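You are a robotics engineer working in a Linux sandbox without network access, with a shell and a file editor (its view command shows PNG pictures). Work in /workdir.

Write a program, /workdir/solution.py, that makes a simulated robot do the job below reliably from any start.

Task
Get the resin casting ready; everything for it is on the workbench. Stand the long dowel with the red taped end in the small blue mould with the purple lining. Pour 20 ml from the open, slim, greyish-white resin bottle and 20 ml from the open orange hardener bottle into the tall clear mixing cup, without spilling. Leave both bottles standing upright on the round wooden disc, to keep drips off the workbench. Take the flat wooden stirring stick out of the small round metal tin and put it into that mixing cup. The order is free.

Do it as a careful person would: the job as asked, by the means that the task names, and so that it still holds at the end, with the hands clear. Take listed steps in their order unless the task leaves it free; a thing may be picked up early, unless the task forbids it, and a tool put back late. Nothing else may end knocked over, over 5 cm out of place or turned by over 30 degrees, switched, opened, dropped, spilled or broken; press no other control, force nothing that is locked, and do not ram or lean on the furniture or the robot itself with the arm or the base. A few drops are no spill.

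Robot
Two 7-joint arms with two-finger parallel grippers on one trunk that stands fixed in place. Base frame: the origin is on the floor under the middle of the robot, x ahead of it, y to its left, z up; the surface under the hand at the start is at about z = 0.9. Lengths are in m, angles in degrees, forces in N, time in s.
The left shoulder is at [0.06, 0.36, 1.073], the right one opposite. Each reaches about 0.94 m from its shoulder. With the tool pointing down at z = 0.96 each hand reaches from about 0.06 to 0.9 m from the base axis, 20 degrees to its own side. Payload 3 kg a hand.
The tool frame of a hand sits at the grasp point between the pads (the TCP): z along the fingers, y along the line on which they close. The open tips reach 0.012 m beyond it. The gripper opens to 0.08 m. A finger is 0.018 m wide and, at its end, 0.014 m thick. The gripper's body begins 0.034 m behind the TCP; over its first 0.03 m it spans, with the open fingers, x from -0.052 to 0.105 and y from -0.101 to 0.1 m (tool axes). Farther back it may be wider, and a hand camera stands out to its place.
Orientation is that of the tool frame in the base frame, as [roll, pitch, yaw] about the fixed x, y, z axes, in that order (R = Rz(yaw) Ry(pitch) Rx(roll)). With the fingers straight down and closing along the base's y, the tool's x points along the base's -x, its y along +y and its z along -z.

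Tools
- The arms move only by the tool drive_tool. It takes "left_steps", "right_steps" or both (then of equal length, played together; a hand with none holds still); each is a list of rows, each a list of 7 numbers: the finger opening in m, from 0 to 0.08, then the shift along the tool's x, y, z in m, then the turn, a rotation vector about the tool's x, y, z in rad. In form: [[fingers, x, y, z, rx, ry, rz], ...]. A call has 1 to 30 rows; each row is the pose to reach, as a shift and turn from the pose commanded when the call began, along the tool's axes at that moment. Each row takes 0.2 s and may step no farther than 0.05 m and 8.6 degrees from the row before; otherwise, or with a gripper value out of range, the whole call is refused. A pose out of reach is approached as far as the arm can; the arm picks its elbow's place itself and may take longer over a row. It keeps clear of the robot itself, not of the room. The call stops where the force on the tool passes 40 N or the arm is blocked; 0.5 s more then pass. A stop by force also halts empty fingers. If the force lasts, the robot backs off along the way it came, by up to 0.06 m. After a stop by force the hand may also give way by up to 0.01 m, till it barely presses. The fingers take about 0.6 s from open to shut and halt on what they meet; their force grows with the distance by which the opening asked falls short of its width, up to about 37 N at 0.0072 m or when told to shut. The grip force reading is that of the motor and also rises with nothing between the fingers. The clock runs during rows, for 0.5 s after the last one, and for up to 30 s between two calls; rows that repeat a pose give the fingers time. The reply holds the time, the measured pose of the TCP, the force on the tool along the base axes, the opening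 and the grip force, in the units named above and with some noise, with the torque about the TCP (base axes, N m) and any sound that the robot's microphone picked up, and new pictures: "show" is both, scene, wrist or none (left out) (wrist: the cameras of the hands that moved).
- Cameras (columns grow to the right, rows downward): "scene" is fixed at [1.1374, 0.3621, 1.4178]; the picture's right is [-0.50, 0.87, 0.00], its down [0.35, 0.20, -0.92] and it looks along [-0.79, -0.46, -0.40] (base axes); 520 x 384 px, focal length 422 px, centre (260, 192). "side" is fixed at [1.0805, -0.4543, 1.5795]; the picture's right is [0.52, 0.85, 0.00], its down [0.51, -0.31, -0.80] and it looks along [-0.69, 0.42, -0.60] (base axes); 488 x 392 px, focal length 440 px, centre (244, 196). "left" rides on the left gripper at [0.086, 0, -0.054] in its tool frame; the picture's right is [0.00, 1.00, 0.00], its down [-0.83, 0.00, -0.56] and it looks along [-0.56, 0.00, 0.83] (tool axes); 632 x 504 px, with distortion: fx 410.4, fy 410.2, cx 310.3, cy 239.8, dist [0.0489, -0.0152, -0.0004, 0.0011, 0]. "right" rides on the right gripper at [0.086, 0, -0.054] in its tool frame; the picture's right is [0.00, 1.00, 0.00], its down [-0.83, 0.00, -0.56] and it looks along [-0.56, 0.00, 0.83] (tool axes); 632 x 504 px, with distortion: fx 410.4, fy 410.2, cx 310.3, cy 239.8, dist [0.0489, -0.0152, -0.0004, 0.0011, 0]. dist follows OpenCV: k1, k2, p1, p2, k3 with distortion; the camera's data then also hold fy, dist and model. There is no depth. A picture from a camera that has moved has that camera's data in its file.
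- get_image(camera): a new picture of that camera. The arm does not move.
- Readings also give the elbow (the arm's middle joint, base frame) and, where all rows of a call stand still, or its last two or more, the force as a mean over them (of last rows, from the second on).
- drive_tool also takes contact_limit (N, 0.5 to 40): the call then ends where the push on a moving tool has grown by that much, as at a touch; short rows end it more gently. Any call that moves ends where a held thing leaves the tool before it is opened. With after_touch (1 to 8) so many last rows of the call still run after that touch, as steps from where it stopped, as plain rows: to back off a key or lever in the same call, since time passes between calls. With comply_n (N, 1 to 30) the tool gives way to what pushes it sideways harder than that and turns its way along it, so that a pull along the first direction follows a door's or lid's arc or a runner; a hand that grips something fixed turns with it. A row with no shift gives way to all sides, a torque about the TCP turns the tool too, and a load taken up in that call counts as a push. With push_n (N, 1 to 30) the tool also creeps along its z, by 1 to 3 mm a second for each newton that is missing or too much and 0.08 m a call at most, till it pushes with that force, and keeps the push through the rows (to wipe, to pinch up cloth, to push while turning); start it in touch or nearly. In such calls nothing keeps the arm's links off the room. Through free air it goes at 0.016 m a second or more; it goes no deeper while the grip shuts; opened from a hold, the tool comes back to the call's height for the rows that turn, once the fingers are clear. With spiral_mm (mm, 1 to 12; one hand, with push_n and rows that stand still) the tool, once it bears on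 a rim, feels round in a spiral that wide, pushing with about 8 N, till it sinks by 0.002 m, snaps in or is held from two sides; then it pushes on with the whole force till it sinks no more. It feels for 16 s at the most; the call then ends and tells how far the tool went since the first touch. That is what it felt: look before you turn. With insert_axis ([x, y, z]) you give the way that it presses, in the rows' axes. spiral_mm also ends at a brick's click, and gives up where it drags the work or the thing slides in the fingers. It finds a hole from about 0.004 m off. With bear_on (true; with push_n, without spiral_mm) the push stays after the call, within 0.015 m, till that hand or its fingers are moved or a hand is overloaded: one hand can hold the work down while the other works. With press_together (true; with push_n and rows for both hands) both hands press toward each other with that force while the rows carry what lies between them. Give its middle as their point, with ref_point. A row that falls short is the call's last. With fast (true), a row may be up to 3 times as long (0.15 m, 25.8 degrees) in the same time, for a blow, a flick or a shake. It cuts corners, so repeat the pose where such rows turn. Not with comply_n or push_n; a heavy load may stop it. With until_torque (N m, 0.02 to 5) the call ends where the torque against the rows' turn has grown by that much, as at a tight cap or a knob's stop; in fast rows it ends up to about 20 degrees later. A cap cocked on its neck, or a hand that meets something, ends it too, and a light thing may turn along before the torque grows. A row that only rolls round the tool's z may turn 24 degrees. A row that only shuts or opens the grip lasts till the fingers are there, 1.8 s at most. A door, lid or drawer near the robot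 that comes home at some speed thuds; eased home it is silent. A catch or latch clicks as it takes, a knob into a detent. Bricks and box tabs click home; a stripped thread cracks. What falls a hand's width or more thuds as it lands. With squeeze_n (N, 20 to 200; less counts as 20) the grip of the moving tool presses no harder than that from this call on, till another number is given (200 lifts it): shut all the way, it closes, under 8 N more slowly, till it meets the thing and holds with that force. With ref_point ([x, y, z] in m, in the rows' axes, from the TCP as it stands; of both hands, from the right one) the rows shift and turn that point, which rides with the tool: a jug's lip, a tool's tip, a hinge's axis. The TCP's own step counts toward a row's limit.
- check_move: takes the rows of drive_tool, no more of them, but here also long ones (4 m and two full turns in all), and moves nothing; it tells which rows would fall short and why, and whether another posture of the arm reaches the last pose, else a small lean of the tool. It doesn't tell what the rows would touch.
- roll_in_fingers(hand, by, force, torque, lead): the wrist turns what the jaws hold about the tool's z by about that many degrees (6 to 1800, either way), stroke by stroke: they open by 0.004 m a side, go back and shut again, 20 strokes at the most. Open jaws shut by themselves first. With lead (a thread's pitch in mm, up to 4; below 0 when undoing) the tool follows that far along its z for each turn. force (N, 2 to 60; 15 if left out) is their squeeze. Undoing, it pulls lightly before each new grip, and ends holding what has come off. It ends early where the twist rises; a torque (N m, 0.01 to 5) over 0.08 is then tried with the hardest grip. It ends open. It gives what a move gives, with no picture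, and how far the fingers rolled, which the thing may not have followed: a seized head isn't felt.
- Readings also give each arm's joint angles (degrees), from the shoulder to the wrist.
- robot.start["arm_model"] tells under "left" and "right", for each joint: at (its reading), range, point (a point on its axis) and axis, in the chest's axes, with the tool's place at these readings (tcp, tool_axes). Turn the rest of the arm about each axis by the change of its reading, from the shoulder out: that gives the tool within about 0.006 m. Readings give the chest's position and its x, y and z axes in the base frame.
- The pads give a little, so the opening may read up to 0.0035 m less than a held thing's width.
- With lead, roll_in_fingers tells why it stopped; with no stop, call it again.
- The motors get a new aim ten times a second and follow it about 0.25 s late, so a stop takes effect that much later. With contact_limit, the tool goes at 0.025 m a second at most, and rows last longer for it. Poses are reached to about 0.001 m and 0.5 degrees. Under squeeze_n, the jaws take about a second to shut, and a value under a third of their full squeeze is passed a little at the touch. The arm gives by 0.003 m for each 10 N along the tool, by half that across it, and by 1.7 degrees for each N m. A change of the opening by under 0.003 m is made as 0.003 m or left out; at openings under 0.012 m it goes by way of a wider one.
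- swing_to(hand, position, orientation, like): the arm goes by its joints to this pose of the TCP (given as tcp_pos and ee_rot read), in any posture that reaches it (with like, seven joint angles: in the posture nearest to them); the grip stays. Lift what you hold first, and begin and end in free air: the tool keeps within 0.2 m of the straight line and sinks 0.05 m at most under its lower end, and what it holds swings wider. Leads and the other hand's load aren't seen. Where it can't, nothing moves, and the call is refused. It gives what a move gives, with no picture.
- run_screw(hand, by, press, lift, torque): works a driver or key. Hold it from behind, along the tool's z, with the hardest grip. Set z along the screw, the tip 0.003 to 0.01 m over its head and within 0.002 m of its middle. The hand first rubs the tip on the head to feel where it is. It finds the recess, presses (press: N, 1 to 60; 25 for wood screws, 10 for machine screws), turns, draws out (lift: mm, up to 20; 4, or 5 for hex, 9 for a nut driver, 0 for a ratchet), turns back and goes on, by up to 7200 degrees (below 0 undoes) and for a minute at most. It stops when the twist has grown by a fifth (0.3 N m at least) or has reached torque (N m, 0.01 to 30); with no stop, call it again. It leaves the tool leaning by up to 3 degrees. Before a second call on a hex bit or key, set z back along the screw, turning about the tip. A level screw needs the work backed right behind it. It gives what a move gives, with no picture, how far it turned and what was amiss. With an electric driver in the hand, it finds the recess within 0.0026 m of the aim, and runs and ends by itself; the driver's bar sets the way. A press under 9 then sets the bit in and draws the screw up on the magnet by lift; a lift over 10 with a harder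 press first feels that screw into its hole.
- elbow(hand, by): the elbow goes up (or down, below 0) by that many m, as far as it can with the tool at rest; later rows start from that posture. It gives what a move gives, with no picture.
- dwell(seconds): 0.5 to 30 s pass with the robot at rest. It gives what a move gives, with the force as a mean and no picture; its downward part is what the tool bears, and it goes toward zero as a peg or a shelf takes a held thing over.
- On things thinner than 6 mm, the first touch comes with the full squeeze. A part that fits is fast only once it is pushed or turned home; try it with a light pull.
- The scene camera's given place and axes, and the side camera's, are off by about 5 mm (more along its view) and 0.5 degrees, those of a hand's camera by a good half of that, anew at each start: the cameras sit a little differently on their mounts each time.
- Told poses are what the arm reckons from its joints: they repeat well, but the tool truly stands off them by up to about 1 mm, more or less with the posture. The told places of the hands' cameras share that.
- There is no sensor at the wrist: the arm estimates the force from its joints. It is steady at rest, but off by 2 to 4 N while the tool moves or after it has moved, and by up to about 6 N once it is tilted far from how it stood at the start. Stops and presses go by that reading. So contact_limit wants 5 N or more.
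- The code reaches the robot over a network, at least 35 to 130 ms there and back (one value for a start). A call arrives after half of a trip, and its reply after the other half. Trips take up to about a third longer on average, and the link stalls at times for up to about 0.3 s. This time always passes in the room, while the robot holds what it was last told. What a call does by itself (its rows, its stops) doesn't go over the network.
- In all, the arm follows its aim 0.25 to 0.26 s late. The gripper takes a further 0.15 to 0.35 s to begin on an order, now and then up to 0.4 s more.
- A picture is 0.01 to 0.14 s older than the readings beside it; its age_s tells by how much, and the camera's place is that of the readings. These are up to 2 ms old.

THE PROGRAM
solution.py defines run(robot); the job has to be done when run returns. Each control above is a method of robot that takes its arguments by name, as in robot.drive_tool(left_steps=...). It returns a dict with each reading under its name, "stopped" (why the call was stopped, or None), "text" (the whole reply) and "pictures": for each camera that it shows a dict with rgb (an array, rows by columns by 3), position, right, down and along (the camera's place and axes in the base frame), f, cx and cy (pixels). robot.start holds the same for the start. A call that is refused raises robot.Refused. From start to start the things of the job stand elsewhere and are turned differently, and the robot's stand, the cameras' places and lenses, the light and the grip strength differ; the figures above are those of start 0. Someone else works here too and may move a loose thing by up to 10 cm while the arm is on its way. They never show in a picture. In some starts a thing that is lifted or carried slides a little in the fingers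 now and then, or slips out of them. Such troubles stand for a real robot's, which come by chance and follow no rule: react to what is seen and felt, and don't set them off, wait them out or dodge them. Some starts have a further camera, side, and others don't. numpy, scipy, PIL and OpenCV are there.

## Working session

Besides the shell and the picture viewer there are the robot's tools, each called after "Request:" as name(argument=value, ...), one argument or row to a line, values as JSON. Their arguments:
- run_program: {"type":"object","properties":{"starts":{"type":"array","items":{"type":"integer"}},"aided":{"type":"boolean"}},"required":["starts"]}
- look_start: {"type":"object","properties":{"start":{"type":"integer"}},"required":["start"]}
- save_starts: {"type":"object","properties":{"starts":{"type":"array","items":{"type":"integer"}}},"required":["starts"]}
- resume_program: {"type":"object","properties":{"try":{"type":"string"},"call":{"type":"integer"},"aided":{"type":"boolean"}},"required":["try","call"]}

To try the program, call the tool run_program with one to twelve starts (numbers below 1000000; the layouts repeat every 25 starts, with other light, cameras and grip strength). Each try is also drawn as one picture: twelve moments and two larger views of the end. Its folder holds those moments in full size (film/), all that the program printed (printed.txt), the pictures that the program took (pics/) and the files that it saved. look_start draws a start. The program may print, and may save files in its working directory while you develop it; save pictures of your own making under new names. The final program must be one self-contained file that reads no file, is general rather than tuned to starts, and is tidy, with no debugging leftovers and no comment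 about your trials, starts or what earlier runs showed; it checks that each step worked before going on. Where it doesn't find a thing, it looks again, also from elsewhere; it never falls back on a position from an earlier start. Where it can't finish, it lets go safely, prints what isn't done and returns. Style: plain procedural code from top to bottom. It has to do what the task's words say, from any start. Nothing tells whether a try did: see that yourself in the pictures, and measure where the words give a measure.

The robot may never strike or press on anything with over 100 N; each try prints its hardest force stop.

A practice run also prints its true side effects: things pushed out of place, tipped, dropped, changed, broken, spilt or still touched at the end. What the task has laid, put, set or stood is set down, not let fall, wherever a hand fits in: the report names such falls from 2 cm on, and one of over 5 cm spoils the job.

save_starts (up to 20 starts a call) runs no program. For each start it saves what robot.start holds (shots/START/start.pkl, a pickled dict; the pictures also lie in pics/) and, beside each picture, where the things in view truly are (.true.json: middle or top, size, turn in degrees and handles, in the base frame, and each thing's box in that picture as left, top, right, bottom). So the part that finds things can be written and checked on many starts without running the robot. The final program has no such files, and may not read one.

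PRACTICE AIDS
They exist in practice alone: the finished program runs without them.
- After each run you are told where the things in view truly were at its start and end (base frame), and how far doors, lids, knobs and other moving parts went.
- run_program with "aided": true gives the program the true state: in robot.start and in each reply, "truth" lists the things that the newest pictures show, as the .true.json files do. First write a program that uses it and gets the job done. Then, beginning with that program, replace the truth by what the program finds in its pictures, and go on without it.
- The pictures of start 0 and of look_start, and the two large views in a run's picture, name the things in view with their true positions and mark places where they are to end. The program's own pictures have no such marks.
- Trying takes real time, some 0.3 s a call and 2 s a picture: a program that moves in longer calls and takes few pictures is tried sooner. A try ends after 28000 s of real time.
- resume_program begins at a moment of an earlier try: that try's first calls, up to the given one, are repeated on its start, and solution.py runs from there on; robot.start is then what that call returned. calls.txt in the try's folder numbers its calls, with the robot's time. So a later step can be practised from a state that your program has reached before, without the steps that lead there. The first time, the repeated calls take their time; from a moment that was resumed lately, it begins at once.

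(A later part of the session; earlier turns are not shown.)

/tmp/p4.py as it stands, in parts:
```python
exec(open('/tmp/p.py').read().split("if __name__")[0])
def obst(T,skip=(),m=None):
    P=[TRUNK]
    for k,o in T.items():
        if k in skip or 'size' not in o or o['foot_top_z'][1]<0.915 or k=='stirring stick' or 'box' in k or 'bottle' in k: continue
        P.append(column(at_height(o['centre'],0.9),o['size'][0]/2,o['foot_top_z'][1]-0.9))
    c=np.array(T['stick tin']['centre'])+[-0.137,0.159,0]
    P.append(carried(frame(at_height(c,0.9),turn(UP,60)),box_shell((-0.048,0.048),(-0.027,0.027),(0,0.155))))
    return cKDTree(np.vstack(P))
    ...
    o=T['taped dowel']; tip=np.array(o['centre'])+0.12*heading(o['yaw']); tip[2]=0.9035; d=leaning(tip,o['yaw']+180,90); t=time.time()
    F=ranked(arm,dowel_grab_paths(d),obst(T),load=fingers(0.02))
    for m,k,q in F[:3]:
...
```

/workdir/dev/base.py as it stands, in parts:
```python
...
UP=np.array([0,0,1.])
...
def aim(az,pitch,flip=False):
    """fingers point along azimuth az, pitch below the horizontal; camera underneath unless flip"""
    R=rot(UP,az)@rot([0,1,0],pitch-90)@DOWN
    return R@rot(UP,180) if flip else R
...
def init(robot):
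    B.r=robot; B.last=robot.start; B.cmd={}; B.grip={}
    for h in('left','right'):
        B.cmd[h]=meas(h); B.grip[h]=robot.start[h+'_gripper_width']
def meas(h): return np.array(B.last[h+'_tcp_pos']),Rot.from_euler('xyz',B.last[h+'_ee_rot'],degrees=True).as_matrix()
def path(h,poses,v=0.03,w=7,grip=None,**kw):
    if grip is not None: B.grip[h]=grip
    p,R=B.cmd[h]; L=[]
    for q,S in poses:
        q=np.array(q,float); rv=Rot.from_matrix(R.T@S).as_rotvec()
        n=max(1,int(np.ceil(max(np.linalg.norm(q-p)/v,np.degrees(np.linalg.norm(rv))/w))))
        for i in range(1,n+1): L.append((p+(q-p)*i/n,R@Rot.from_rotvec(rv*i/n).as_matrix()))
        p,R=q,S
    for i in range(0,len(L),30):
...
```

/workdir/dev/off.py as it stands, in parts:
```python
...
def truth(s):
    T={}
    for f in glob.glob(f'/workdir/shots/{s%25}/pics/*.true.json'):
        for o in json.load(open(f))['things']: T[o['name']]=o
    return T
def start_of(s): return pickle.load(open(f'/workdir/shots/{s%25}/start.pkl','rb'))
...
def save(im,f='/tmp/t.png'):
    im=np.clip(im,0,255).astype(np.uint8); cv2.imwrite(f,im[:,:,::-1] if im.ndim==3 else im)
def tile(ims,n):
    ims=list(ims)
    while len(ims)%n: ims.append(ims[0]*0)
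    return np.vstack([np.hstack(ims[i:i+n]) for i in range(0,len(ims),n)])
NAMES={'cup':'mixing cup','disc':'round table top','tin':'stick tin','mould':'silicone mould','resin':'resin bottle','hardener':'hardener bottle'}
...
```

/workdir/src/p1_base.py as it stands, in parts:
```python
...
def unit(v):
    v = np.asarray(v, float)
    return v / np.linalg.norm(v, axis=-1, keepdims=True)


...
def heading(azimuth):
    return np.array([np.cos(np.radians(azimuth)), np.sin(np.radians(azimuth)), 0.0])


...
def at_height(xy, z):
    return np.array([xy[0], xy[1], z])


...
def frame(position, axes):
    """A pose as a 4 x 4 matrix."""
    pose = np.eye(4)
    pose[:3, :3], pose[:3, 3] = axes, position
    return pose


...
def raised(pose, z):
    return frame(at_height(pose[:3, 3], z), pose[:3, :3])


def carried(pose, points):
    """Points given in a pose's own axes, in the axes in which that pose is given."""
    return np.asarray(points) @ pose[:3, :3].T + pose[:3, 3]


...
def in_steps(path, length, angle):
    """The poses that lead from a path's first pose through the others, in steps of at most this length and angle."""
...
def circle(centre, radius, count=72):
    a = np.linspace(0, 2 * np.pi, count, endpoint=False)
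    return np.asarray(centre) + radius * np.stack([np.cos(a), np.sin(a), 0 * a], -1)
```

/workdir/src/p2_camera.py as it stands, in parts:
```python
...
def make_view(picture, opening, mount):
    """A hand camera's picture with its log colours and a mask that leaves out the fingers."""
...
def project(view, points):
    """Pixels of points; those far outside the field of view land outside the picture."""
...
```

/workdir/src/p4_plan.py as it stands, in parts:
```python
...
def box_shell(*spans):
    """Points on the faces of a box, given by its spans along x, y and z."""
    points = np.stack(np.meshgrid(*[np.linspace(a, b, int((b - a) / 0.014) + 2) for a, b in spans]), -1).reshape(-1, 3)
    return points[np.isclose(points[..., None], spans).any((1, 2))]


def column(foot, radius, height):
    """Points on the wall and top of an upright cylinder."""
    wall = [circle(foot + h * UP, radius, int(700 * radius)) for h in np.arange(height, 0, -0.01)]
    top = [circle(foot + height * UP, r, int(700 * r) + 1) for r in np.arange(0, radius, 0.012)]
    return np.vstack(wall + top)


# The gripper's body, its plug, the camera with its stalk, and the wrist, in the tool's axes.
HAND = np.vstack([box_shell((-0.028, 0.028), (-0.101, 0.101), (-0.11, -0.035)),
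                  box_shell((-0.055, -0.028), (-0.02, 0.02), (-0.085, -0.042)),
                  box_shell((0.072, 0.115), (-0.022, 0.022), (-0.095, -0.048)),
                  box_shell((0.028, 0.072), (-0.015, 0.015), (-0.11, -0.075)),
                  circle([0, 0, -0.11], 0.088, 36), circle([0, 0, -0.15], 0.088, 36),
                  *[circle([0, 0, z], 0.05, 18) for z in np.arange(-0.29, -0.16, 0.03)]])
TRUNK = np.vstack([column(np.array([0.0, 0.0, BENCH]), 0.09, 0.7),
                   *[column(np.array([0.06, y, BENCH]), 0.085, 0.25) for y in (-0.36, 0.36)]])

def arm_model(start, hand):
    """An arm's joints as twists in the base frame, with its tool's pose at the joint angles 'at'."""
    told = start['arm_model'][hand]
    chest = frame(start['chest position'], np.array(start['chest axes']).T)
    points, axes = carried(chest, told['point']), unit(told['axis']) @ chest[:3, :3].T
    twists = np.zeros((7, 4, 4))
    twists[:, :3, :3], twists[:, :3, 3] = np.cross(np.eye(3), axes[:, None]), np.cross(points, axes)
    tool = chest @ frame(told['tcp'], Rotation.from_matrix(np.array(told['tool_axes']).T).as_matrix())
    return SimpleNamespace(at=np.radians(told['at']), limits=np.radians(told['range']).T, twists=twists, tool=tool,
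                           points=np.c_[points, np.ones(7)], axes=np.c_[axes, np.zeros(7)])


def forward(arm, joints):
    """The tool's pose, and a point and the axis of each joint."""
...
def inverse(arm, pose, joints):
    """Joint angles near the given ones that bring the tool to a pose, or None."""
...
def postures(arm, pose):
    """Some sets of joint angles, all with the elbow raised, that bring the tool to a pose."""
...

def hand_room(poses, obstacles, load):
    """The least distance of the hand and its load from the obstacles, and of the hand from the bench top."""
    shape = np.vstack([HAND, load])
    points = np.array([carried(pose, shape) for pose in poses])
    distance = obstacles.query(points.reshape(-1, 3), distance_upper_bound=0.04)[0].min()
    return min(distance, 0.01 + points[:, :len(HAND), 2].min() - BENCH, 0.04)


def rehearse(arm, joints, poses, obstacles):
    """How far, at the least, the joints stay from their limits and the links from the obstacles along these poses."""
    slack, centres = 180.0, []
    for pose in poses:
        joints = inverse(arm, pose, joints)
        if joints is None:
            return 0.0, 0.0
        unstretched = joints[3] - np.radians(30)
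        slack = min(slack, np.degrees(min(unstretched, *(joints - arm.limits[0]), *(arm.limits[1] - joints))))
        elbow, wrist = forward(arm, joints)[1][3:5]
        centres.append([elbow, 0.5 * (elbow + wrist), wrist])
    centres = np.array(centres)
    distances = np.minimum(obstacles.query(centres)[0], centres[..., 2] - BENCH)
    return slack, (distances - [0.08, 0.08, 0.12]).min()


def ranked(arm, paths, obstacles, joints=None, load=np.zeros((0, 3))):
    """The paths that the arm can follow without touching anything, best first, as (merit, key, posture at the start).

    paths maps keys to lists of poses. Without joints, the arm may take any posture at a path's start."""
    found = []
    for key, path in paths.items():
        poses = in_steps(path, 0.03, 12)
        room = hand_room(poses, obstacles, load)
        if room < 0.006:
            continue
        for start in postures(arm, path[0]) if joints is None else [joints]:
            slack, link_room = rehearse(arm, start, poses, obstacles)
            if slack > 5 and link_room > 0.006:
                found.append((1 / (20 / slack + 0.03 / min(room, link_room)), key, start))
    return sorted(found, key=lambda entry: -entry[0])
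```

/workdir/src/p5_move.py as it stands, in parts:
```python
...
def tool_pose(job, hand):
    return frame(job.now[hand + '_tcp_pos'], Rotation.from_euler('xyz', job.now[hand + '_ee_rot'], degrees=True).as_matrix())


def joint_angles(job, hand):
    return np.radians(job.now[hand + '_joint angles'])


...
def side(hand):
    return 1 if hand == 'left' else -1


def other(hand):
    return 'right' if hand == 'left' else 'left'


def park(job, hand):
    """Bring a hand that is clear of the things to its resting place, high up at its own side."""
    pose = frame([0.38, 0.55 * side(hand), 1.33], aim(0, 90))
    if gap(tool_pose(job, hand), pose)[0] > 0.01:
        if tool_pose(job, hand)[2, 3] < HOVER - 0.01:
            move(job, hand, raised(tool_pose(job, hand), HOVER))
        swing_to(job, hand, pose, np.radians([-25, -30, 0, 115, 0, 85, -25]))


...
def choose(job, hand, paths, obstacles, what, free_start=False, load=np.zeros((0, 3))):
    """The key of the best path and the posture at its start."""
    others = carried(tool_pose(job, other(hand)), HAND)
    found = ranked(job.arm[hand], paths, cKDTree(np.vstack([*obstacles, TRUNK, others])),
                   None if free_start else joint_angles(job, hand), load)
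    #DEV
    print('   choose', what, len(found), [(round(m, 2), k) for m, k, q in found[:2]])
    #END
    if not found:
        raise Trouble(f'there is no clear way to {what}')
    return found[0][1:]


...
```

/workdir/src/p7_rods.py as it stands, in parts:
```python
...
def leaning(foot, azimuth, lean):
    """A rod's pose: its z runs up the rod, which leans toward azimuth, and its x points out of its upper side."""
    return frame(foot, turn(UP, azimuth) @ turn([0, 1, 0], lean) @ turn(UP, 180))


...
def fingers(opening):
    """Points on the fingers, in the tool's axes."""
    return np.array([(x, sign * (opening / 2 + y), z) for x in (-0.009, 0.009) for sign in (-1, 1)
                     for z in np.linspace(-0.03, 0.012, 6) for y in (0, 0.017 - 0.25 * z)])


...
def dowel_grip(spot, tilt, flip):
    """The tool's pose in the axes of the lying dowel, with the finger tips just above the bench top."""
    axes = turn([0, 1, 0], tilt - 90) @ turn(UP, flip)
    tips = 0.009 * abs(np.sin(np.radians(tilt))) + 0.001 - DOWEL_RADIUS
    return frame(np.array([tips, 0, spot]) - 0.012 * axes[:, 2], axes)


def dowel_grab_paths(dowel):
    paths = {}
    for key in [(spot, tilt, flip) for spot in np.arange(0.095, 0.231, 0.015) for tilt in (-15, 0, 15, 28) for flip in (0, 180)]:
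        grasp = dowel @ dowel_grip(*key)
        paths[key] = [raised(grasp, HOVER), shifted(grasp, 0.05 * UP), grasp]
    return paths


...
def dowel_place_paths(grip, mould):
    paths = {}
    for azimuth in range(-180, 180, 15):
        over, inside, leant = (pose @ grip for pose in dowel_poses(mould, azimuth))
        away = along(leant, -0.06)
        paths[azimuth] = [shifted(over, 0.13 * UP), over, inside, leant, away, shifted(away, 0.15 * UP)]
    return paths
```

View /tmp/t.png

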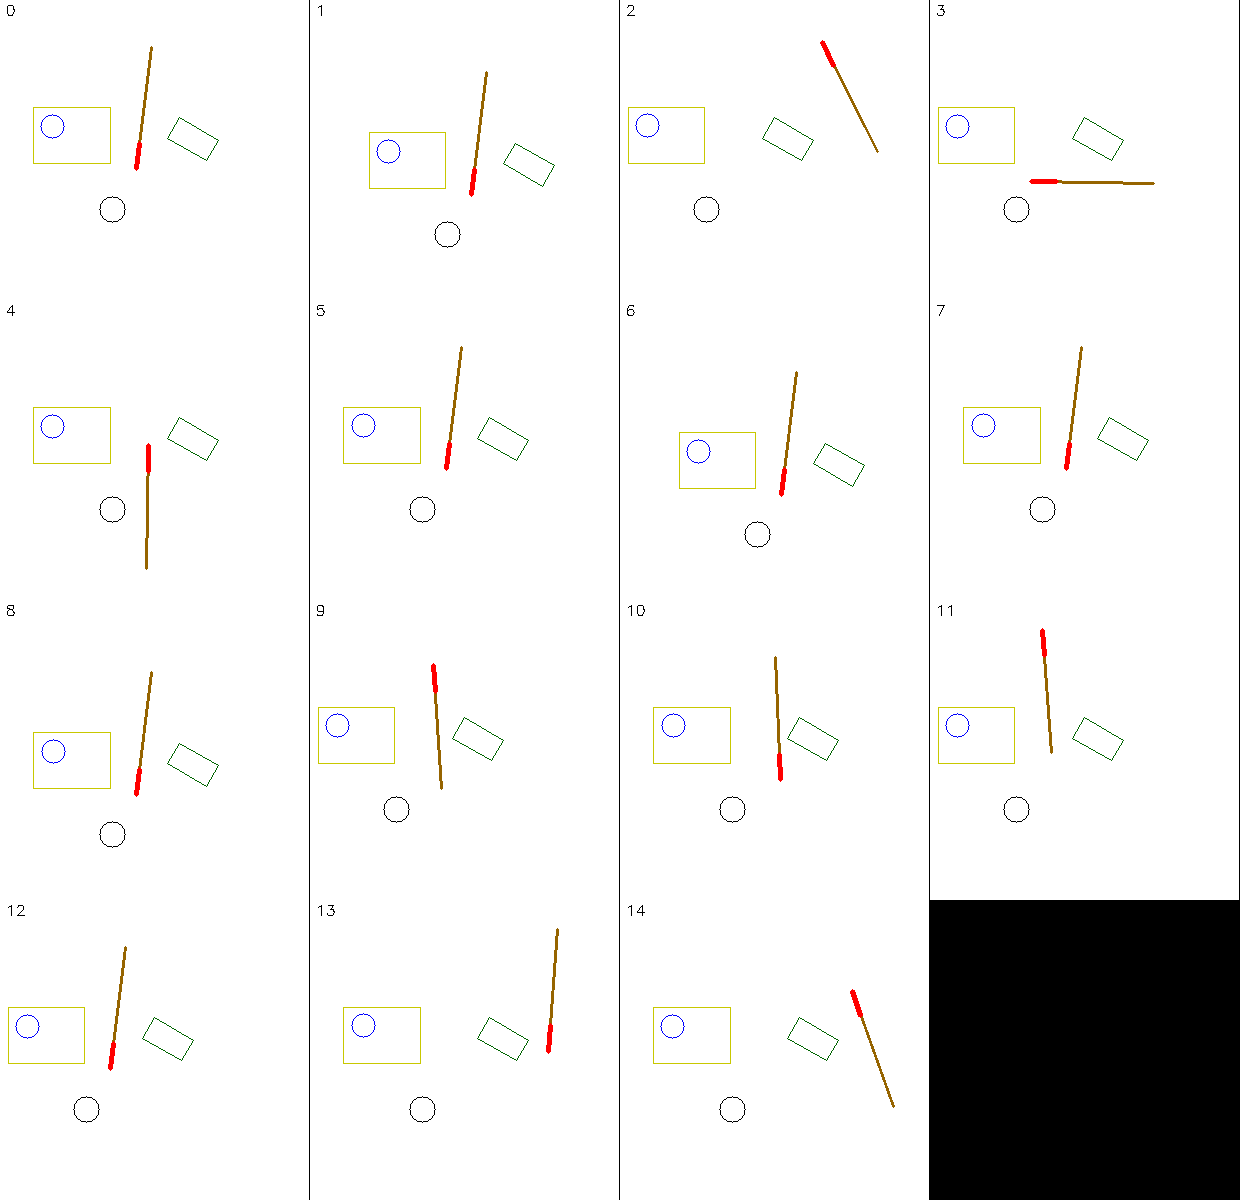

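```bash
cd /workdir && cat > /tmp/p6.py <<'E'
exec(open('/tmp/p4.py').read().split("for s in range(15)")[0])
for s in (0,3,9,10):
    T=truth(s); O=obst(T); print(s)
    o=T['taped dowel']; tip=np.array(o['centre'])+0.12*heading(o['yaw']); tip[2]=0.9035; d=leaning(tip,o['yaw']+180,90)
    for tilt in(-28,-15,0,15,28):
      for flip in(0,180):
        out=[]
        for spot in np.arange(0.02,0.231,0.03):
            g=d@dowel_grip(spot,tilt,flip); poses=in_steps([raised(g,1.2),g],0.03,12); r=hand_room(poses,O,fingers(0.02))
            R=[max([rehearse(a,q,poses,O) for q in postures(a,poses[0])] or [(0,0)]) for a in (arm_model(start_of(s),h) for h in('left','right'))] if r>0.004 else [(0,0)]*2
            out.append(f'{r*1000:3.0f}/L{R[0][0]:2.0f},{min(R[0][1]*1000,99):3.0f}/R{R[1][0]:2.0f}')
        print(f'{tilt:4d}{flip:4d}',' '.join(out))
E
python3 /tmp/p6.py
```

```text
0
 -28   0   1/L 0,  0/R 0   2/L 0,  0/R 0   1/L 0,  0/R 0   4/L 0,  0/R39  14/L 0,  0/R42   2/L 0,  0/R 0   2/L 0,  0/R 0   0/L 0,  0/R 0
 -28 180   1/L 0,  0/R 0   2/L 0,  0/R 0   1/L 0,  0/R 0   4/L 0,  0/R44  23/L 0,  0/R46   2/L 0,  0/R 0   2/L 0,  0/R 0   1/L 0,  0/R 0
 -15   0   1/L 0,  0/R 0   1/L 0,  0/R 0   2/L 0,  0/R 0   3/L 0,  0/R 0   7/L 0,  0/R38  26/L 0,  0/R39   7/L 0,  0/R43   2/L 0,  0/R 0
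 -15 180   1/L 0,  0/R 0   1/L 0,  0/R 0   2/L 0,  0/R 0   3/L 0,  0/R 0   7/L 0,  0/R40  26/L 0,  0/R42  22/L 0,  0/R43   2/L 0,  0/R 0
   0   0   1/L 0,  0/R 0   1/L 0,  0/R 0   2/L 0,  0/R 0   3/L 0,  0/R 0   3/L 0,  0/R 0   4/L 0,  0/R35  23/L 0,  0/R36   2/L 0,  0/R 0
   0 180   1/L 0,  0/R 0   1/L 0,  0/R 0   2/L 0,  0/R 0   3/L 0,  0/R 0   3/L 0,  0/R 0   4/L 0,  0/R35  23/L 0,  0/R38  31/L 0,  0/R40
  15   0   6/L32,-25/R 0   1/L 0,  0/R 0   2/L 0,  0/R 0   1/L 0,  0/R 0   2/L 0,  0/R 0   0/L 0,  0/R 0   4/L 5, -0/R32  16/L 0,  0/R36
  15 180   1/L 0,  0/R 0   1/L 0,  0/R 0   2/L 0,  0/R 0   1/L 0,  0/R 0   2/L 0,  0/R 0   0/L 0,  0/R 0   4/L 2,  8/R32  16/L 0,  0/R36
  28   0   4/L 0,  0/R 0   2/L 0,  0/R 0   1/L 0,  0/R 0   2/L 0,  0/R 0   1/L 0,  0/R 0   2/L 0,  0/R 0   4/L12, -7/R28   5/L 8,-12/R33
  28 180   3/L 0,  0/R 0   1/L 0,  0/R 0   1/L 0,  0/R 0   2/L 0,  0/R 0   1/L 0,  0/R 0   2/L 0,  0/R 0   4/L10, 13/R27   5/L 5, 26/R33
3
 -28   0   1/L 0,  0/R 0   2/L 0,  0/R 0   3/L 0,  0/R 0   2/L 0,  0/R 0   1/L 0,  0/R 0   3/L 0,  0/R 0  14/L34,-20/R 0  14/L36,  1/R 0
 -28 180   1/L 0,  0/R 0   2/L 0,  0/R 0   3/L 0,  0/R 0   2/L 0,  0/R 0   1/L 0,  0/R 0   3/L 0,  0/R 0  14/L34,-20/R 0  15/L36,  1/R 0
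 -15   0   4/L 0,  0/R 0   3/L 0,  0/R 0   1/L 0,  0/R 0   1/L 0,  0/R 0   2/L 0,  0/R 0   1/L 0,  0/R 0   3/L 0,  0/R 0  24/L32,-27/R 0
 -15 180   4/L 0,  0/R 0   3/L 0,  0/R 0   1/L 0,  0/R 0   1/L 0,  0/R 0   2/L 0,  0/R 0   1/L 0,  0/R 0   3/L 0,  0/R 0  15/L32,-27/R 0
   0   0   3/L 0,  0/R 0   5/L29,-55/R 0   2/L 0,  0/R 0   3/L 0,  0/R 0   3/L 0,  0/R 0   2/L 0,  0/R 0   2/L 0,  0/R 0   7/L28,-48/R 0
   0 180   3/L 0,  0/R 0   5/L16,-55/R 0   2/L 0,  0/R 0   3/L 0,  0/R 0   3/L 0,  0/R 0   2/L 0,  0/R 0   2/L 0,  0/R 0   7/L28,-48/R 0
  15   0   3/L 0,  0/R 0   6/L34,-40/R 8   2/L 0,  0/R 0   2/L 0,  0/R 0   2/L 0,  0/R 0   2/L 0,  0/R 0   1/L 0,  0/R 0   1/L 0,  0/R 0
  15 180   3/L 0,  0/R 0   6/L 4,-38/R33   2/L 0,  0/R 0   2/L 0,  0/R 0   2/L 0,  0/R 0   2/L 0,  0/R 0   1/L 0,  0/R 0   1/L 0,  0/R 0
  28   0   1/L 0,  0/R 0   2/L 0,  0/R 0   4/L36,-31/R 2   4/L 0,  0/R 0   4/L 0,  0/R 0   2/L 0,  0/R 0   1/L 0,  0/R 0   1/L 0,  0/R 0
  28 180   1/L 0,  0/R 0   2/L 0,  0/R 0   4/L 5,-31/R43   4/L 0,  0/R 0   4/L 0,  0/R 0   2/L 0,  0/R 0   1/L 0,  0/R 0   1/L 0,  0/R 0
9
 -28   0   1/L 0,  0/R 0   1/L 0,  0/R 0   2/L 0,  0/R 0   1/L 0,  0/R 0   1/L 0,  0/R 0   1/L 0,  0/R 0   2/L 0,  0/R 0   2/L 0,  0/R 0
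 -28 180   2/L 0,  0/R 0   1/L 0,  0/R 0   2/L 0,  0/R 0   1/L 0,  0/R 0   1/L 0,  0/R 0   1/L 0,  0/R 0   1/L 0,  0/R 0   2/L 0,  0/R 0
 -15   0   1/L 0,  0/R 0   1/L 0,  0/R 0   2/L 0,  0/R 0   1/L 0,  0/R 0   1/L 0,  0/R 0   1/L 0,  0/R 0   1/L 0,  0/R 0   2/L 0,  0/R 0
 -15 180   3/L 0,  0/R 0   3/L 0,  0/R 0   2/L 0,  0/R 0   1/L 0,  0/R 0   1/L 0,  0/R 0   1/L 0,  0/R 0   1/L 0,  0/R 0   1/L 0,  0/R 0
   0   0   8/L 0,  0/R52   2/L 0,  0/R 0   3/L 0,  0/R 0   1/L 0,  0/R 0   1/L 0,  0/R 0   1/L 0,  0/R 0   1/L 0,  0/R 0   2/L 0,  0/R 0
   0 180  10/L 2,  9/R50   3/L 0,  0/R 0   3/L 0,  0/R 0   1/L 0,  0/R 0   1/L 0,  0/R 0   1/L 0,  0/R 0   1/L 0,  0/R 0   2/L 0,  0/R 0
  15   0  17/L 0,  0/R60   1/L 0,  0/R 0   2/L 0,  0/R 0   2/L 0,  0/R 0   1/L 0,  0/R 0   1/L 0,  0/R 0   1/L 0,  0/R 0   1/L 0,  0/R 0
  15 180  39/L 0,  0/R46  12/L 0,  0/R40   6/L 2,  6/R44   2/L 0,  0/R 0   1/L 0,  0/R 0   1/L 0,  0/R 0   1/L 0,  0/R 0   1/L 0,  0/R 0
  28   0  29/L 0,  0/R65  13/L 0,  0/R64   4/L 0,  0/R 0   2/L 0,  0/R 0   1/L 0,  0/R 0   0/L 0,  0/R 0   1/L 0,  0/R 0   1/L 0,  0/R 0
  28 180  14/L 0,  0/R45  14/L 0,  0/R46  14/L 0,  0/R46   3/L 0,  0/R 0   1/L 0,  0/R 0   0/L 0,  0/R 0   1/L 0,  0/R 0   1/L 0,  0/R 0
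10
 -28   0   1/L 0,  0/R 0   0/L 0,  0/R 0   0/L 0,  0/R 0   1/L 0,  0/R 0   8/L 0,  0/R39  13/L 0,  0/R43   1/L 0,  0/R 0   0/L 0,  0/R 0
 -28 180   1/L 0,  0/R 0   0/L 0,  0/R 0   0/L 0,  0/R 0   2/L 0,  0/R 0   3/L 0,  0/R 0   6/L 0,  0/R44   1/L 0,  0/R 0   0/L 0,  0/R 0
 -15   0   0/L 0,  0/R 0   1/L 0,  0/R 0   1/L 0,  0/R 0   1/L 0,  0/R 0   6/L 0,  0/R31   4/L 0,  0/R 0  25/L 0,  0/R35   2/L 0,  0/R 0
 -15 180   0/L 0,  0/R 0   1/L 0,  0/R 0   1/L 0,  0/R 0   1/L 0,  0/R 0   2/L 0,  0/R 0   2/L 0,  0/R 0   5/L 0,  0/R40  10/L 0,  0/R43
   0   0   2/L 0,  0/R 0   3/L 0,  0/R 0   1/L 0,  0/R 0   1/L 0,  0/R 0   3/L 0,  0/R 0   4/L 2, -9/R21   5/L 0,  0/R28  19/L 0,  0/R33
   0 180   2/L 0,  0/R 0   0/L 0,  0/R 0   1/L 0,  0/R 0   1/L 0,  0/R 0   3/L 0,  0/R 0   4/L 2,  1/R21   5/L 0,  0/R28  12/L 0,  0/R33
  15   0   3/L 0,  0/R 0   1/L 0,  0/R 0   1/L 0,  0/R 0   1/L 0,  0/R 0   1/L 0,  0/R 0   1/L 0,  0/R 0   5/L 7,-15/R10   3/L 0,  0/R 0
  15 180   4/L34,-32/R 0   1/L 0,  0/R 0   1/L 0,  0/R 0   1/L 0,  0/R 0   1/L 0,  0/R 0   1/L 0,  0/R 0   2/L 0,  0/R 0   2/L 0,  0/R 0
  28   0   3/L 0,  0/R 0   2/L 0,  0/R 0   1/L 0,  0/R 0   1/L 0,  0/R 0   1/L 0,  0/R 0   1/L 0,  0/R 0   2/L 0,  0/R 0   4/L10,-11/R 5
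  28 180   3/L 0,  0/R 0   2/L 0,  0/R 0   0/L 0,  0/R 0   1/L 0,  0/R 0   1/L 0,  0/R 0   2/L 0,  0/R 0   2/L 0,  0/R 0   3/L 0,  0/R 0
```

```bash
cd /workdir && python3 - <<'E'
s=open('src/p4_plan.py').read()
i=s.index('def column'); j=s.index("# The gripper's body")
s=s[:i]+'''def column(foot, radius, height):
    """Points on the wall of an upright cylinder."""
    return np.vstack([circle(foot + h * UP, radius, int(700 * radius)) for h in np.arange(height, 0, -0.01)])


'''+s[j:]
i=s.index('        elbow, wrist = forward'); j=s.index('def ranked')
s=s[:i]+'''        _, points, axes = forward(arm, joints)
        centres += [share * points[3] + (1 - share) * points[4] + across * axes[5]
                    for share in (0, 0.2, 0.4, 0.7, 1) for across in (-0.075, 0, 0.075)]
    return slack, min(obstacles.query(centres, distance_upper_bound=0.1)[0].min(), np.min(centres, 0)[2] - BENCH) - 0.055


'''+s[j:]
open('src/p4_plan.py','w').write(s)
s=open('src/p7_rods.py').read()
s=s.replace("np.arange(0.095, 0.231, 0.015) for tilt in (-15, 0, 15, 28)","np.arange(0.02, 0.231, 0.015) for tilt in (-28, -15, 0, 15, 28)")
open('src/p7_rods.py','w').write(s)
s=open('/tmp/p4.py').read()
i=s.index("    F=ranked(arm,dowel_grab")
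s=s[:i]+'''    for h in('left','right'):
      arm=arm_model(start_of(s),h); F=ranked(arm,dowel_grab_paths(d),obst(T),load=fingers(0.02)); seen=set(); out+=f'\\n     {h} n{len(F)}'
      for m,k,q in F:
        if k in seen: continue
        seen.add(k)
        G=ranked(arm,dowel_place_paths(dowel_grip(*k),foot('mould')),obst(T))
        if G or len(seen)==1: out+=f' | {m:.2f} {np.round(k,3).tolist()} '+(f'{G[0][0]:.2f} {G[0][1]} n{len(G)}' if G else 'NO')
        if G: break
    print(out,f'{time.time()-t:.1f}s')
'''
open('/tmp/p4.py','w').write(s)
E
python3 /tmp/p4.py
```

```text
0 stick 0.82 0 n6 put 0.28 (180, 15, 90) n32 2.6s
     left n3 | 0.18 [0.02, 15.0, 0.0] NO
     right n13 | 0.30 [0.23, 15.0, 0.0] 0.86 150 n46 6.5s
1 stick 0.88 0 n4 put 0.29 (180, 15, 90) n45 2.5s
     left n6 | 0.18 [0.02, 15.0, 0.0] NO | 0.14 [0.155, 0.0, 180.0] 0.79 -150 n43
     right n0 6.1s
2 stick 0.82 0 n6 put 0.28 (180, 15, 90) n32 1.6s
     left n121 | 0.77 [0.23, -28.0, 180.0] 0.86 -180 n54
     right n0 5.3s
3 stick 0.82 0 n6 put 0.24 (150, 15, 270) n11 1.3s
     left n54 | 0.54 [0.23, -15.0, 0.0] 0.87 -165 n66
     right n4 | 0.18 [0.05, 15.0, 180.0] NO 3.1s
4 stick 0.81 0 n6 put 0.27 (180, 15, 90) n26 2.3s
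     left n90 | 0.84 [0.215, -15.0, 0.0] 0.85 -165 n68
     right n0 5.0s
5 stick 0.82 0 n6 put 0.28 (180, 15, 90) n49 2.1s
     left n3 | 0.18 [0.02, 15.0, 0.0] NO
     right n13 | 0.30 [0.23, 15.0, 0.0] 0.87 150 n46 4.0s
6 stick 0.88 0 n4 put 0.28 (180, 15, 90) n37 2.3s
     left n6 | 0.18 [0.02, 15.0, 0.0] NO | 0.14 [0.155, 0.0, 180.0] 0.79 -150 n43
     right n0 5.1s
7 stick 0.82 0 n6 put 0.28 (180, 15, 270) n26 2.7s
     left n3 | 0.18 [0.02, 15.0, 0.0] NO
     right n13 | 0.30 [0.23, 15.0, 0.0] 0.86 150 n46 4.3s
8 stick 0.88 0 n5 put 0.28 (180, 15, 90) n32 1.5s
     left n10 | 0.18 [0.02, 15.0, 0.0] NO | 0.15 [0.23, 15.0, 0.0] 0.86 75 n64
     right n33 | 0.46 [0.14, -28.0, 180.0] 0.92 120 n47 5.8s
9 stick 0.82 0 n6 put 0.22 (150, 15, 270) n6 2.1s
     left n0
     right n8 | 0.33 [0.035, 15.0, 180.0] NO 3.0s
10 stick 0.82 0 n6 put 0.28 (180, 15, 90) n61 1.6s
     left n0
     right n6 | 0.26 [0.155, -28.0, 0.0] 0.88 -45 n49 2.8s
11 stick 0.82 0 n6 put 0.25 (150, 15, 270) n11 1.4s
     left n8 | 0.20 [0.035, -28.0, 0.0] 0.75 135 n58
     right n34 | 0.53 [0.02, -28.0, 180.0] 0.20 150 n43 6.8s
12 stick 0.82 0 n6 put 0.28 (180, 15, 90) n32 1.8s
     left n3 | 0.18 [0.02, 15.0, 0.0] NO
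     right n17 | 0.41 [0.23, 15.0, 180.0] 0.92 150 n32 5.3s
13 stick 0.82 0 n6 put 0.26 (150, 15, 270) n16 2.0s
     left n12 | 0.27 [0.185, 28.0, 0.0] 0.81 75 n37
     right n0 6.9s
14 stick 0.82 0 n6 put 0.27 (150, 15, 270) n26 2.0s
     left n135 | 0.89 [0.23, -15.0, 180.0] 0.84 -165 n57
     right n0 4.2s
```

```bash
cd /workdir && ls runs/004_start0 runs/004_start0/film runs/004_start0/pics runs/005_start0/pics; head -c 1500 runs/004_start0/calls.txt; cat runs/005_start0/printed.txt | cut -c1-200 | head -30
```

```text
runs/004_start0:
calls.txt
film
film.png
pics
printed.txt
solution.py

runs/004_start0/film:
00_0s.png
01_8s.png
02_14s.png
03_20s.png
04_26s.png
05_32s.png
06_32s.png
07_37s.png
08_44s.png
09_51s.png
10_60s.png
11_60s.png

runs/004_start0/pics:
000_left.json
000_left.png
000_right.json
000_right.png
000_scene.json
000_scene.png
000_side.json
000_side.png
005_right.json
005_right.png
007_right.json
007_right.png
009_right.json
009_right.png
012_right.json
012_right.png
014_right.json
014_right.png
015_left.json
015_left.png
019_left.json
019_left.png
020_right.json
020_right.png
023_left.json
023_left.png
024_right.json
024_right.png
028_left.json
028_left.png
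029_right.json
029_right.png
033_left.json
033_left.png
034_right.json
034_right.png
037_left.json
037_left.png
038_right.json
038_right.png
042_left.json
042_left.png
043_right.json
043_right.png
047_left.json
047_left.png
048_right.json
048_right.png
051_left.json
051_left.png
052_right.json
052_right.png
056_left.json
056_left.png
057_right.json
057_right.png
060_left.json
060_left.png
061_right.json
061_right.png
064_left.json
064_left.png
065_right.json
065_right.png

runs/005_start0/pics:
000_left.json
000_left.png
000_right.json
000_right.png
000_scene.json
000_scene.png
000_side.json
000_side.png
002_left.json
002_left.png
004_left.json
004_left.png
007_left.json
007_left.png
009_scene.json
009_scene.png
011_left.json
011_left.png
014_left.json
014_left.png
017_scene.json
017_scene.png
022_left.json
022_left.png
027_left.json
027_left.png
029_scene.json
029_scene.png
034_right.json
034_right.png
035_scene.json
035_scene.png
037_right.json
037_right.png
038_scene.json
038_scene.png
041_right.json
041_right.png
042_scene.json
042_scene.png
045_right.json
045_right.png
046_scene.json
046_scene.png
050_right.json
050_right.png
051_scene.json
051_scene.png
1 3.2 s drive_tool
2 4.5 s drive_tool
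3 8.1 s drive_tool
4 8.2 s get_image
5 9.5 s drive_tool
6 9.6 s get_image
7 10.9 s drive_tool
8 10.9 s get_image
9 13.5 s drive_tool
10 13.6 s get_image
11 14.9 s drive_tool
12 14.9 s get_image
13 15.0 s get_image
14 17.1 s drive_tool
15 20.3 s drive_tool
16 20.3 s get_image
17 20.4 s get_image
18 21.7 s drive_tool
19 24.3 s dwell
20 24.3 s get_image
21 24.4 s get_image
22 25.5 s drive_tool
23 28.1 s dwell
24 28.1 s get_image
25 28.2 s get_image
26 29.3 s drive_tool
27 31.9 s dwell
28 31.9 s get_image
29 31.9 s get_image
30 33.3 s drive_tool
31 35.9 s dwell
32 35.9 s get_image
33 35.9 s get_image
34 37.1 s drive_tool
35 39.6 s dwell
36 39.7 s get_image
37 39.7 s get_image
38 41.1 s drive_tool
39 43.6 s dwell
40 43.6 s get_image
41 43.7 s get_image
42 44.8 s drive_tool
43 47.4 s dwell
44 47.4 s get_image
45 47.5 s get_image
46 48.6 s drive_tool
47 51.1 s dwell
48 51.2 s get_image
49 51.2 s get_image
50 52.6 s drive_tool
51 55.1 s dwell
52 55.2 s get_image
53 55.2 s get_image
54 59.8 s drive_tool
55 59.8 s get_image
56 59.9 s get_image
0.0016
{'name': 'stirring stick', 'centre': [0.578, 0.277, 1.044], 'size': [0.114, 0.01, 0.002], 'yaw': 84.0, 'tilt': 63, 'foot_top_z': [0.992, 1.095]}
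{'name': 'stick tin', 'centre': [0.561, 0.222, 0.934], 'size': [0.054, 0.054, 0.068], 'yaw': 90.0, 'tilt': 0, 'foot_top_z': [0.9, 0.968]}
{'name': 'stirring stick', 'centre': [0.624, -0.085, 0.961], 'size': [0.114, 0.01, 0.002], 'yaw': -81.0, 'tilt': 90, 'foot_top_z': [0.904, 1.018]}
{'name': 'mixing cup', 'centre': [0.623, -0.085, 0.947], 'size': [0.074, 0.073, 0.095], 'yaw': 90.0, 'tilt': 0, 'foot_top_z': [0.9, 0.995]}
[[ 0.8996 -0.1219  0.4195]
 [-0.1105 -0.9925 -0.0515]
 [ 0.4226  0.     -0.9063]]
[53.1, -91.9, -23.3, 173.8, -40.9, 79.5, -136.0]
off by 0.1581026077666018 clock: 28.3
left_tcp_pos: [0.2934, 0.2903, 1.0916]
left_ee_rot: [-179.9, -24.8, -7.1]
left_wrist_force: [0.4, 1.6, 0.2]
left_ft_torque: [-0.21, 0.13, 0.06]
left_gripper_width: 0.0304
left_finger_force: 0.0
left_joint angles: [65.9, -98.7, -30.7, 173.7, -51.6, 89.5, -126.9]
left_elbow: [-0.0339, 0.672, 1.096]
left hand out of reach, approached as far as the arm can: row 1 (row 1: joint 2, 4 at its end (1 is at the shoulder); short by 0.016 m and 0.0 degrees)
right_tcp_pos: [0.6082, -0.3287, 1.2445]
right_ee_rot: [-180.0, -0.1, -180.0]
right_wrist_force: [-1.6, -1.1, 1.1]
right_ft_torque: [-0.02, -0.08, 0.07]
right_gripper_width: 0.08
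right_finger_force: 0.1
right_joint angles: [3.2, -1.7, 0.0, 95.0, 0.0, 86.8, 3.2]
right_elbow: [0.1328, -0.3559, 1.3912]
left joints allow a turn about the tool's z of: [80.0, -240.0]
chest position: [0.0, -0.0, 1.0729]
chest axes: [[1.0, 0.0, 0.0], [0.0, 1.0, 0.0], [0.0, 0.0, 1.0]]
```

```bash
cd /workdir && cat > /tmp/p7.py <<'E'
exec(open('/workdir/dev/off.py').read())
ims=[]
for s in(0,3):
  st=start_of(s)
  for cam in('scene','side'):
    if cam not in st['pictures']: continue
    v=make_view(st['pictures'][cam],0.08,np.zeros(6)); k=1.25; im=cv2.resize(v['rgb'][:384,:488],None,fx=k,fy=k); im=np.clip(im*1.5+15,0,255).astype(np.uint8)
    def circ(p,r,col): cv2.circle(im,tuple(int(a*k) for a in project(v,p)),int(k*r*v['K'][0,0]/np.linalg.norm(p-v['eye'])),col,1)
    for h in('left','right'):
        a=arm_model(st,h); _,P,X=forward(a,a.at)
        for sh in(0,0.2,0.4,0.7,1):
            circ(sh*P[3]+(1-sh)*P[4]+0.075*X[5],0.055,(255,0,0)); circ(sh*P[3]+(1-sh)*P[4]-0.075*X[5],0.055,(0,255,0))
    for p in project(v,TRUNK[::7]): cv2.circle(im,tuple(int(a*k) for a in p),0,(255,255,0))
    ims.append(im)
save(tile(ims,2))
E
python3 /tmp/p7.py
```

```text
(no output)
```

View /tmp/t.png

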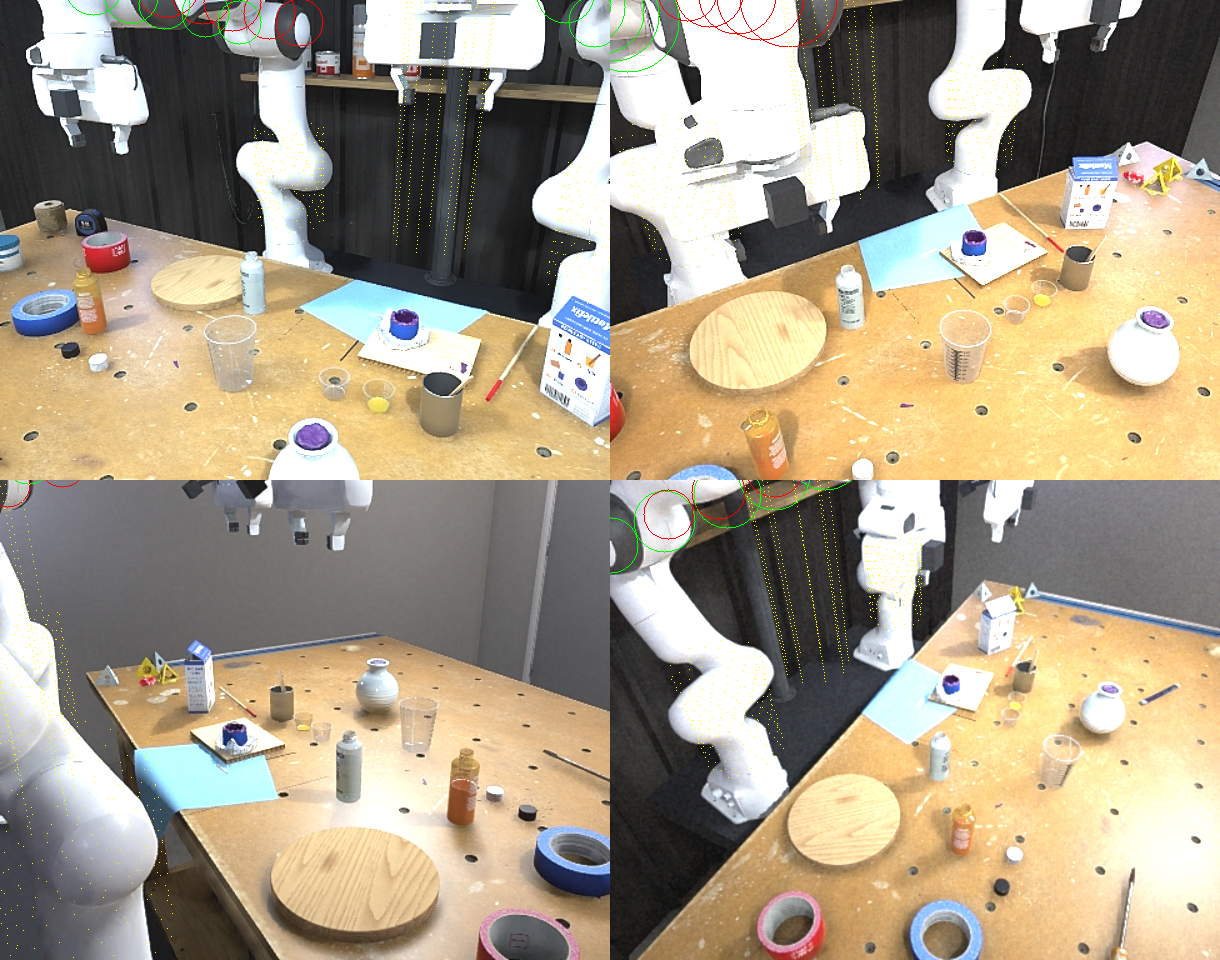

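```bash
cd /workdir && python3 - <<'E'
s=open('src/p4_plan.py').read()
i=s.index('TRUNK = '); j=s.index('def arm_model')
s=s[:i]+'''LINK_RADIUS = 0.055


'''+s[j:]
i=s.index('        _, points, axes = forward(arm, joints)\n        centres'); j=s.index('def ranked')
s=s[:i]+'''        centres.append(forearm(arm, joints))
    centres = np.vstack(centres)
    return slack, min(obstacles.query(centres, distance_upper_bound=0.1)[0].min(), centres[:, 2].min() - BENCH) - LINK_RADIUS


'''+s[j:]
s=s.replace('''def hand_room(''','''def forearm(arm, joints):
    """The centres of balls that fill an arm from its elbow to its wrist."""
    _, points, axes = forward(arm, joints)
    return [share * points[3] + (1 - share) * points[4] + across * axes[5]
            for share in (0, 0.2, 0.4, 0.7, 1) for across in (-0.075, 0, 0.075)]


def arm_surface(arm, joints):
    """Points on the outside of a whole arm."""
    tool, points, axes = forward(arm, joints)
    centres = [*forearm(arm, joints), *np.linspace(points[1] - 0.2 * UP, points[1], 5), *np.linspace(points[1], points[3], 7),
               points[1] - 0.075 * axes[1], points[1] + 0.075 * axes[1]]
    ball = LINK_RADIUS * unit(box_shell(*[(-0.025, 0.025)] * 3))
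    return np.vstack([carried(tool, HAND), *[centre + ball for centre in centres]])


def hand_room(''')
open('src/p4_plan.py','w').write(s)
s=open('src/p5_move.py').read()
s=s.replace("others = carried(tool_pose(job, other(hand)), HAND)","others = arm_surface(job.arm[other(hand)], joint_angles(job, other(hand)))").replace("*obstacles, TRUNK, others","*obstacles, others")
s=s.replace("pose = frame([0.38, 0.55 * side(hand), 1.33], aim(0, 90))","pose = frame([0.38, 0.55 * side(hand), 1.33], aim(0, 90))").replace("np.radians([-25, -30, 0, 115, 0, 85, -25])","np.radians([-15, -35, -15, 118, -10, 92, -28])")
open('src/p5_move.py','w').write(s)
E
cat > /tmp/p8.py <<'E'
src=open('/tmp/p4.py').read().replace('P=[TRUNK]','P=[OTHER]')
exec(src.split("for s in range(15)")[0].replace("exec(open('/tmp/p.py').read().split(\"if __name__\")[0])","exec(open('/workdir/dev/off.py').read())"))
st=start_of(0); ARM={h:arm_model(st,h) for h in('left','right')}
Q={h:inverse(ARM[h],frame([0.38,0.55*side(h),1.33],aim(0,90)),np.radians([-15,-35,-15,118,-10,92,-28])) for h in ARM}
print({h:np.degrees(q).round() for h,q in Q.items()})
for s in range(15):
    T=truth(s); out=f'{s}'; t=time.time()
    foot=lambda n: at_height(T[NAMES[n]]['centre'],0.9)
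    o=T['taped dowel']; tip=np.array(o['centre'])+0.12*heading(o['yaw']); tip[2]=0.9035; d=leaning(tip,o['yaw']+180,90); t=time.time()
    for h in('left','right'):
      arm=ARM[h]; OTHER=arm_surface(ARM[other(h)],Q[other(h)]); O=obst(T)
      F=ranked(arm,dowel_grab_paths(d),O,load=fingers(0.02)); seen=set(); out+=f'\n     {h} n{len(F)}'
      for m,k,q in F:
        if k in seen: continue
        seen.add(k)
        G=ranked(arm,dowel_place_paths(dowel_grip(*k),foot('mould')),O)
        if G or len(seen)==1: out+=f' | {m:.2f} {np.round(k,3).tolist()} '+(f'{G[0][0]:.2f} {G[0][1]} n{len(G)}' if G else 'NO')
        if G: break
    print(out.replace('\n',' '),f'{time.time()-t:.1f}s')
E
python3 /tmp/p8.py
```

```text
{'left': array([-13., -30., -12., 109.,  -6., 100., -24.]), 'right': array([-13., -30., -12., 109.,  -6., 100., -24.])}
0      left n3 | 0.18 [0.02, 15.0, 0.0] NO      right n52 | 0.52 [0.2, 0.0, 180.0] 0.92 150 n48 3.8s
1      left n9 | 0.18 [0.02, 15.0, 0.0] NO | 0.17 [0.23, 15.0, 0.0] 0.85 90 n75      right n9 | 0.34 [0.155, -28.0, 180.0] 0.92 105 n68 4.5s
2      left n129 | 0.77 [0.23, -28.0, 180.0] 0.86 -165 n79      right n0 4.2s
3      left n54 | 0.54 [0.23, -15.0, 0.0] 0.87 -165 n80      right n4 | 0.18 [0.05, 15.0, 180.0] NO 2.6s
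4      left n90 | 0.84 [0.215, -15.0, 0.0] 0.85 105 n79      right n0 3.1s
5      left n3 | 0.18 [0.02, 15.0, 0.0] NO      right n52 | 0.52 [0.2, 0.0, 180.0] 0.92 150 n49 3.6s
6      left n9 | 0.18 [0.02, 15.0, 0.0] NO | 0.17 [0.23, 15.0, 0.0] 0.85 90 n75      right n9 | 0.34 [0.155, -28.0, 180.0] 0.92 105 n68 4.8s
7      left n3 | 0.18 [0.02, 15.0, 0.0] NO      right n52 | 0.52 [0.2, 0.0, 180.0] 0.92 150 n49 3.7s
8      left n15 | 0.22 [0.23, 15.0, 0.0] 0.89 90 n71      right n95 | 0.69 [0.23, 0.0, 0.0] 0.92 -30 n51 4.6s
9      left n2 | 0.15 [0.065, 0.0, 180.0] NO      right n52 | 0.72 [0.02, 15.0, 180.0] NO 4.3s
10      left n0      right n30 | 0.36 [0.215, 0.0, 0.0] 0.93 -30 n57 2.9s
11      left n17 | 0.27 [0.02, -28.0, 180.0] 0.20 150 n55      right n197 | 0.93 [0.05, 0.0, 0.0] 0.51 -45 n41 5.4s
12      left n4 | 0.18 [0.02, 15.0, 0.0] NO | 0.13 [0.155, 0.0, 0.0] 0.90 90 n78      right n90 | 0.90 [0.23, 0.0, 180.0] 0.91 150 n56 4.6s
13      left n26 | 0.30 [0.2, 28.0, 0.0] 0.87 90 n47      right n0 3.7s
14      left n135 | 0.89 [0.23, -15.0, 180.0] 0.84 -165 n76      right n0 3.3s
```

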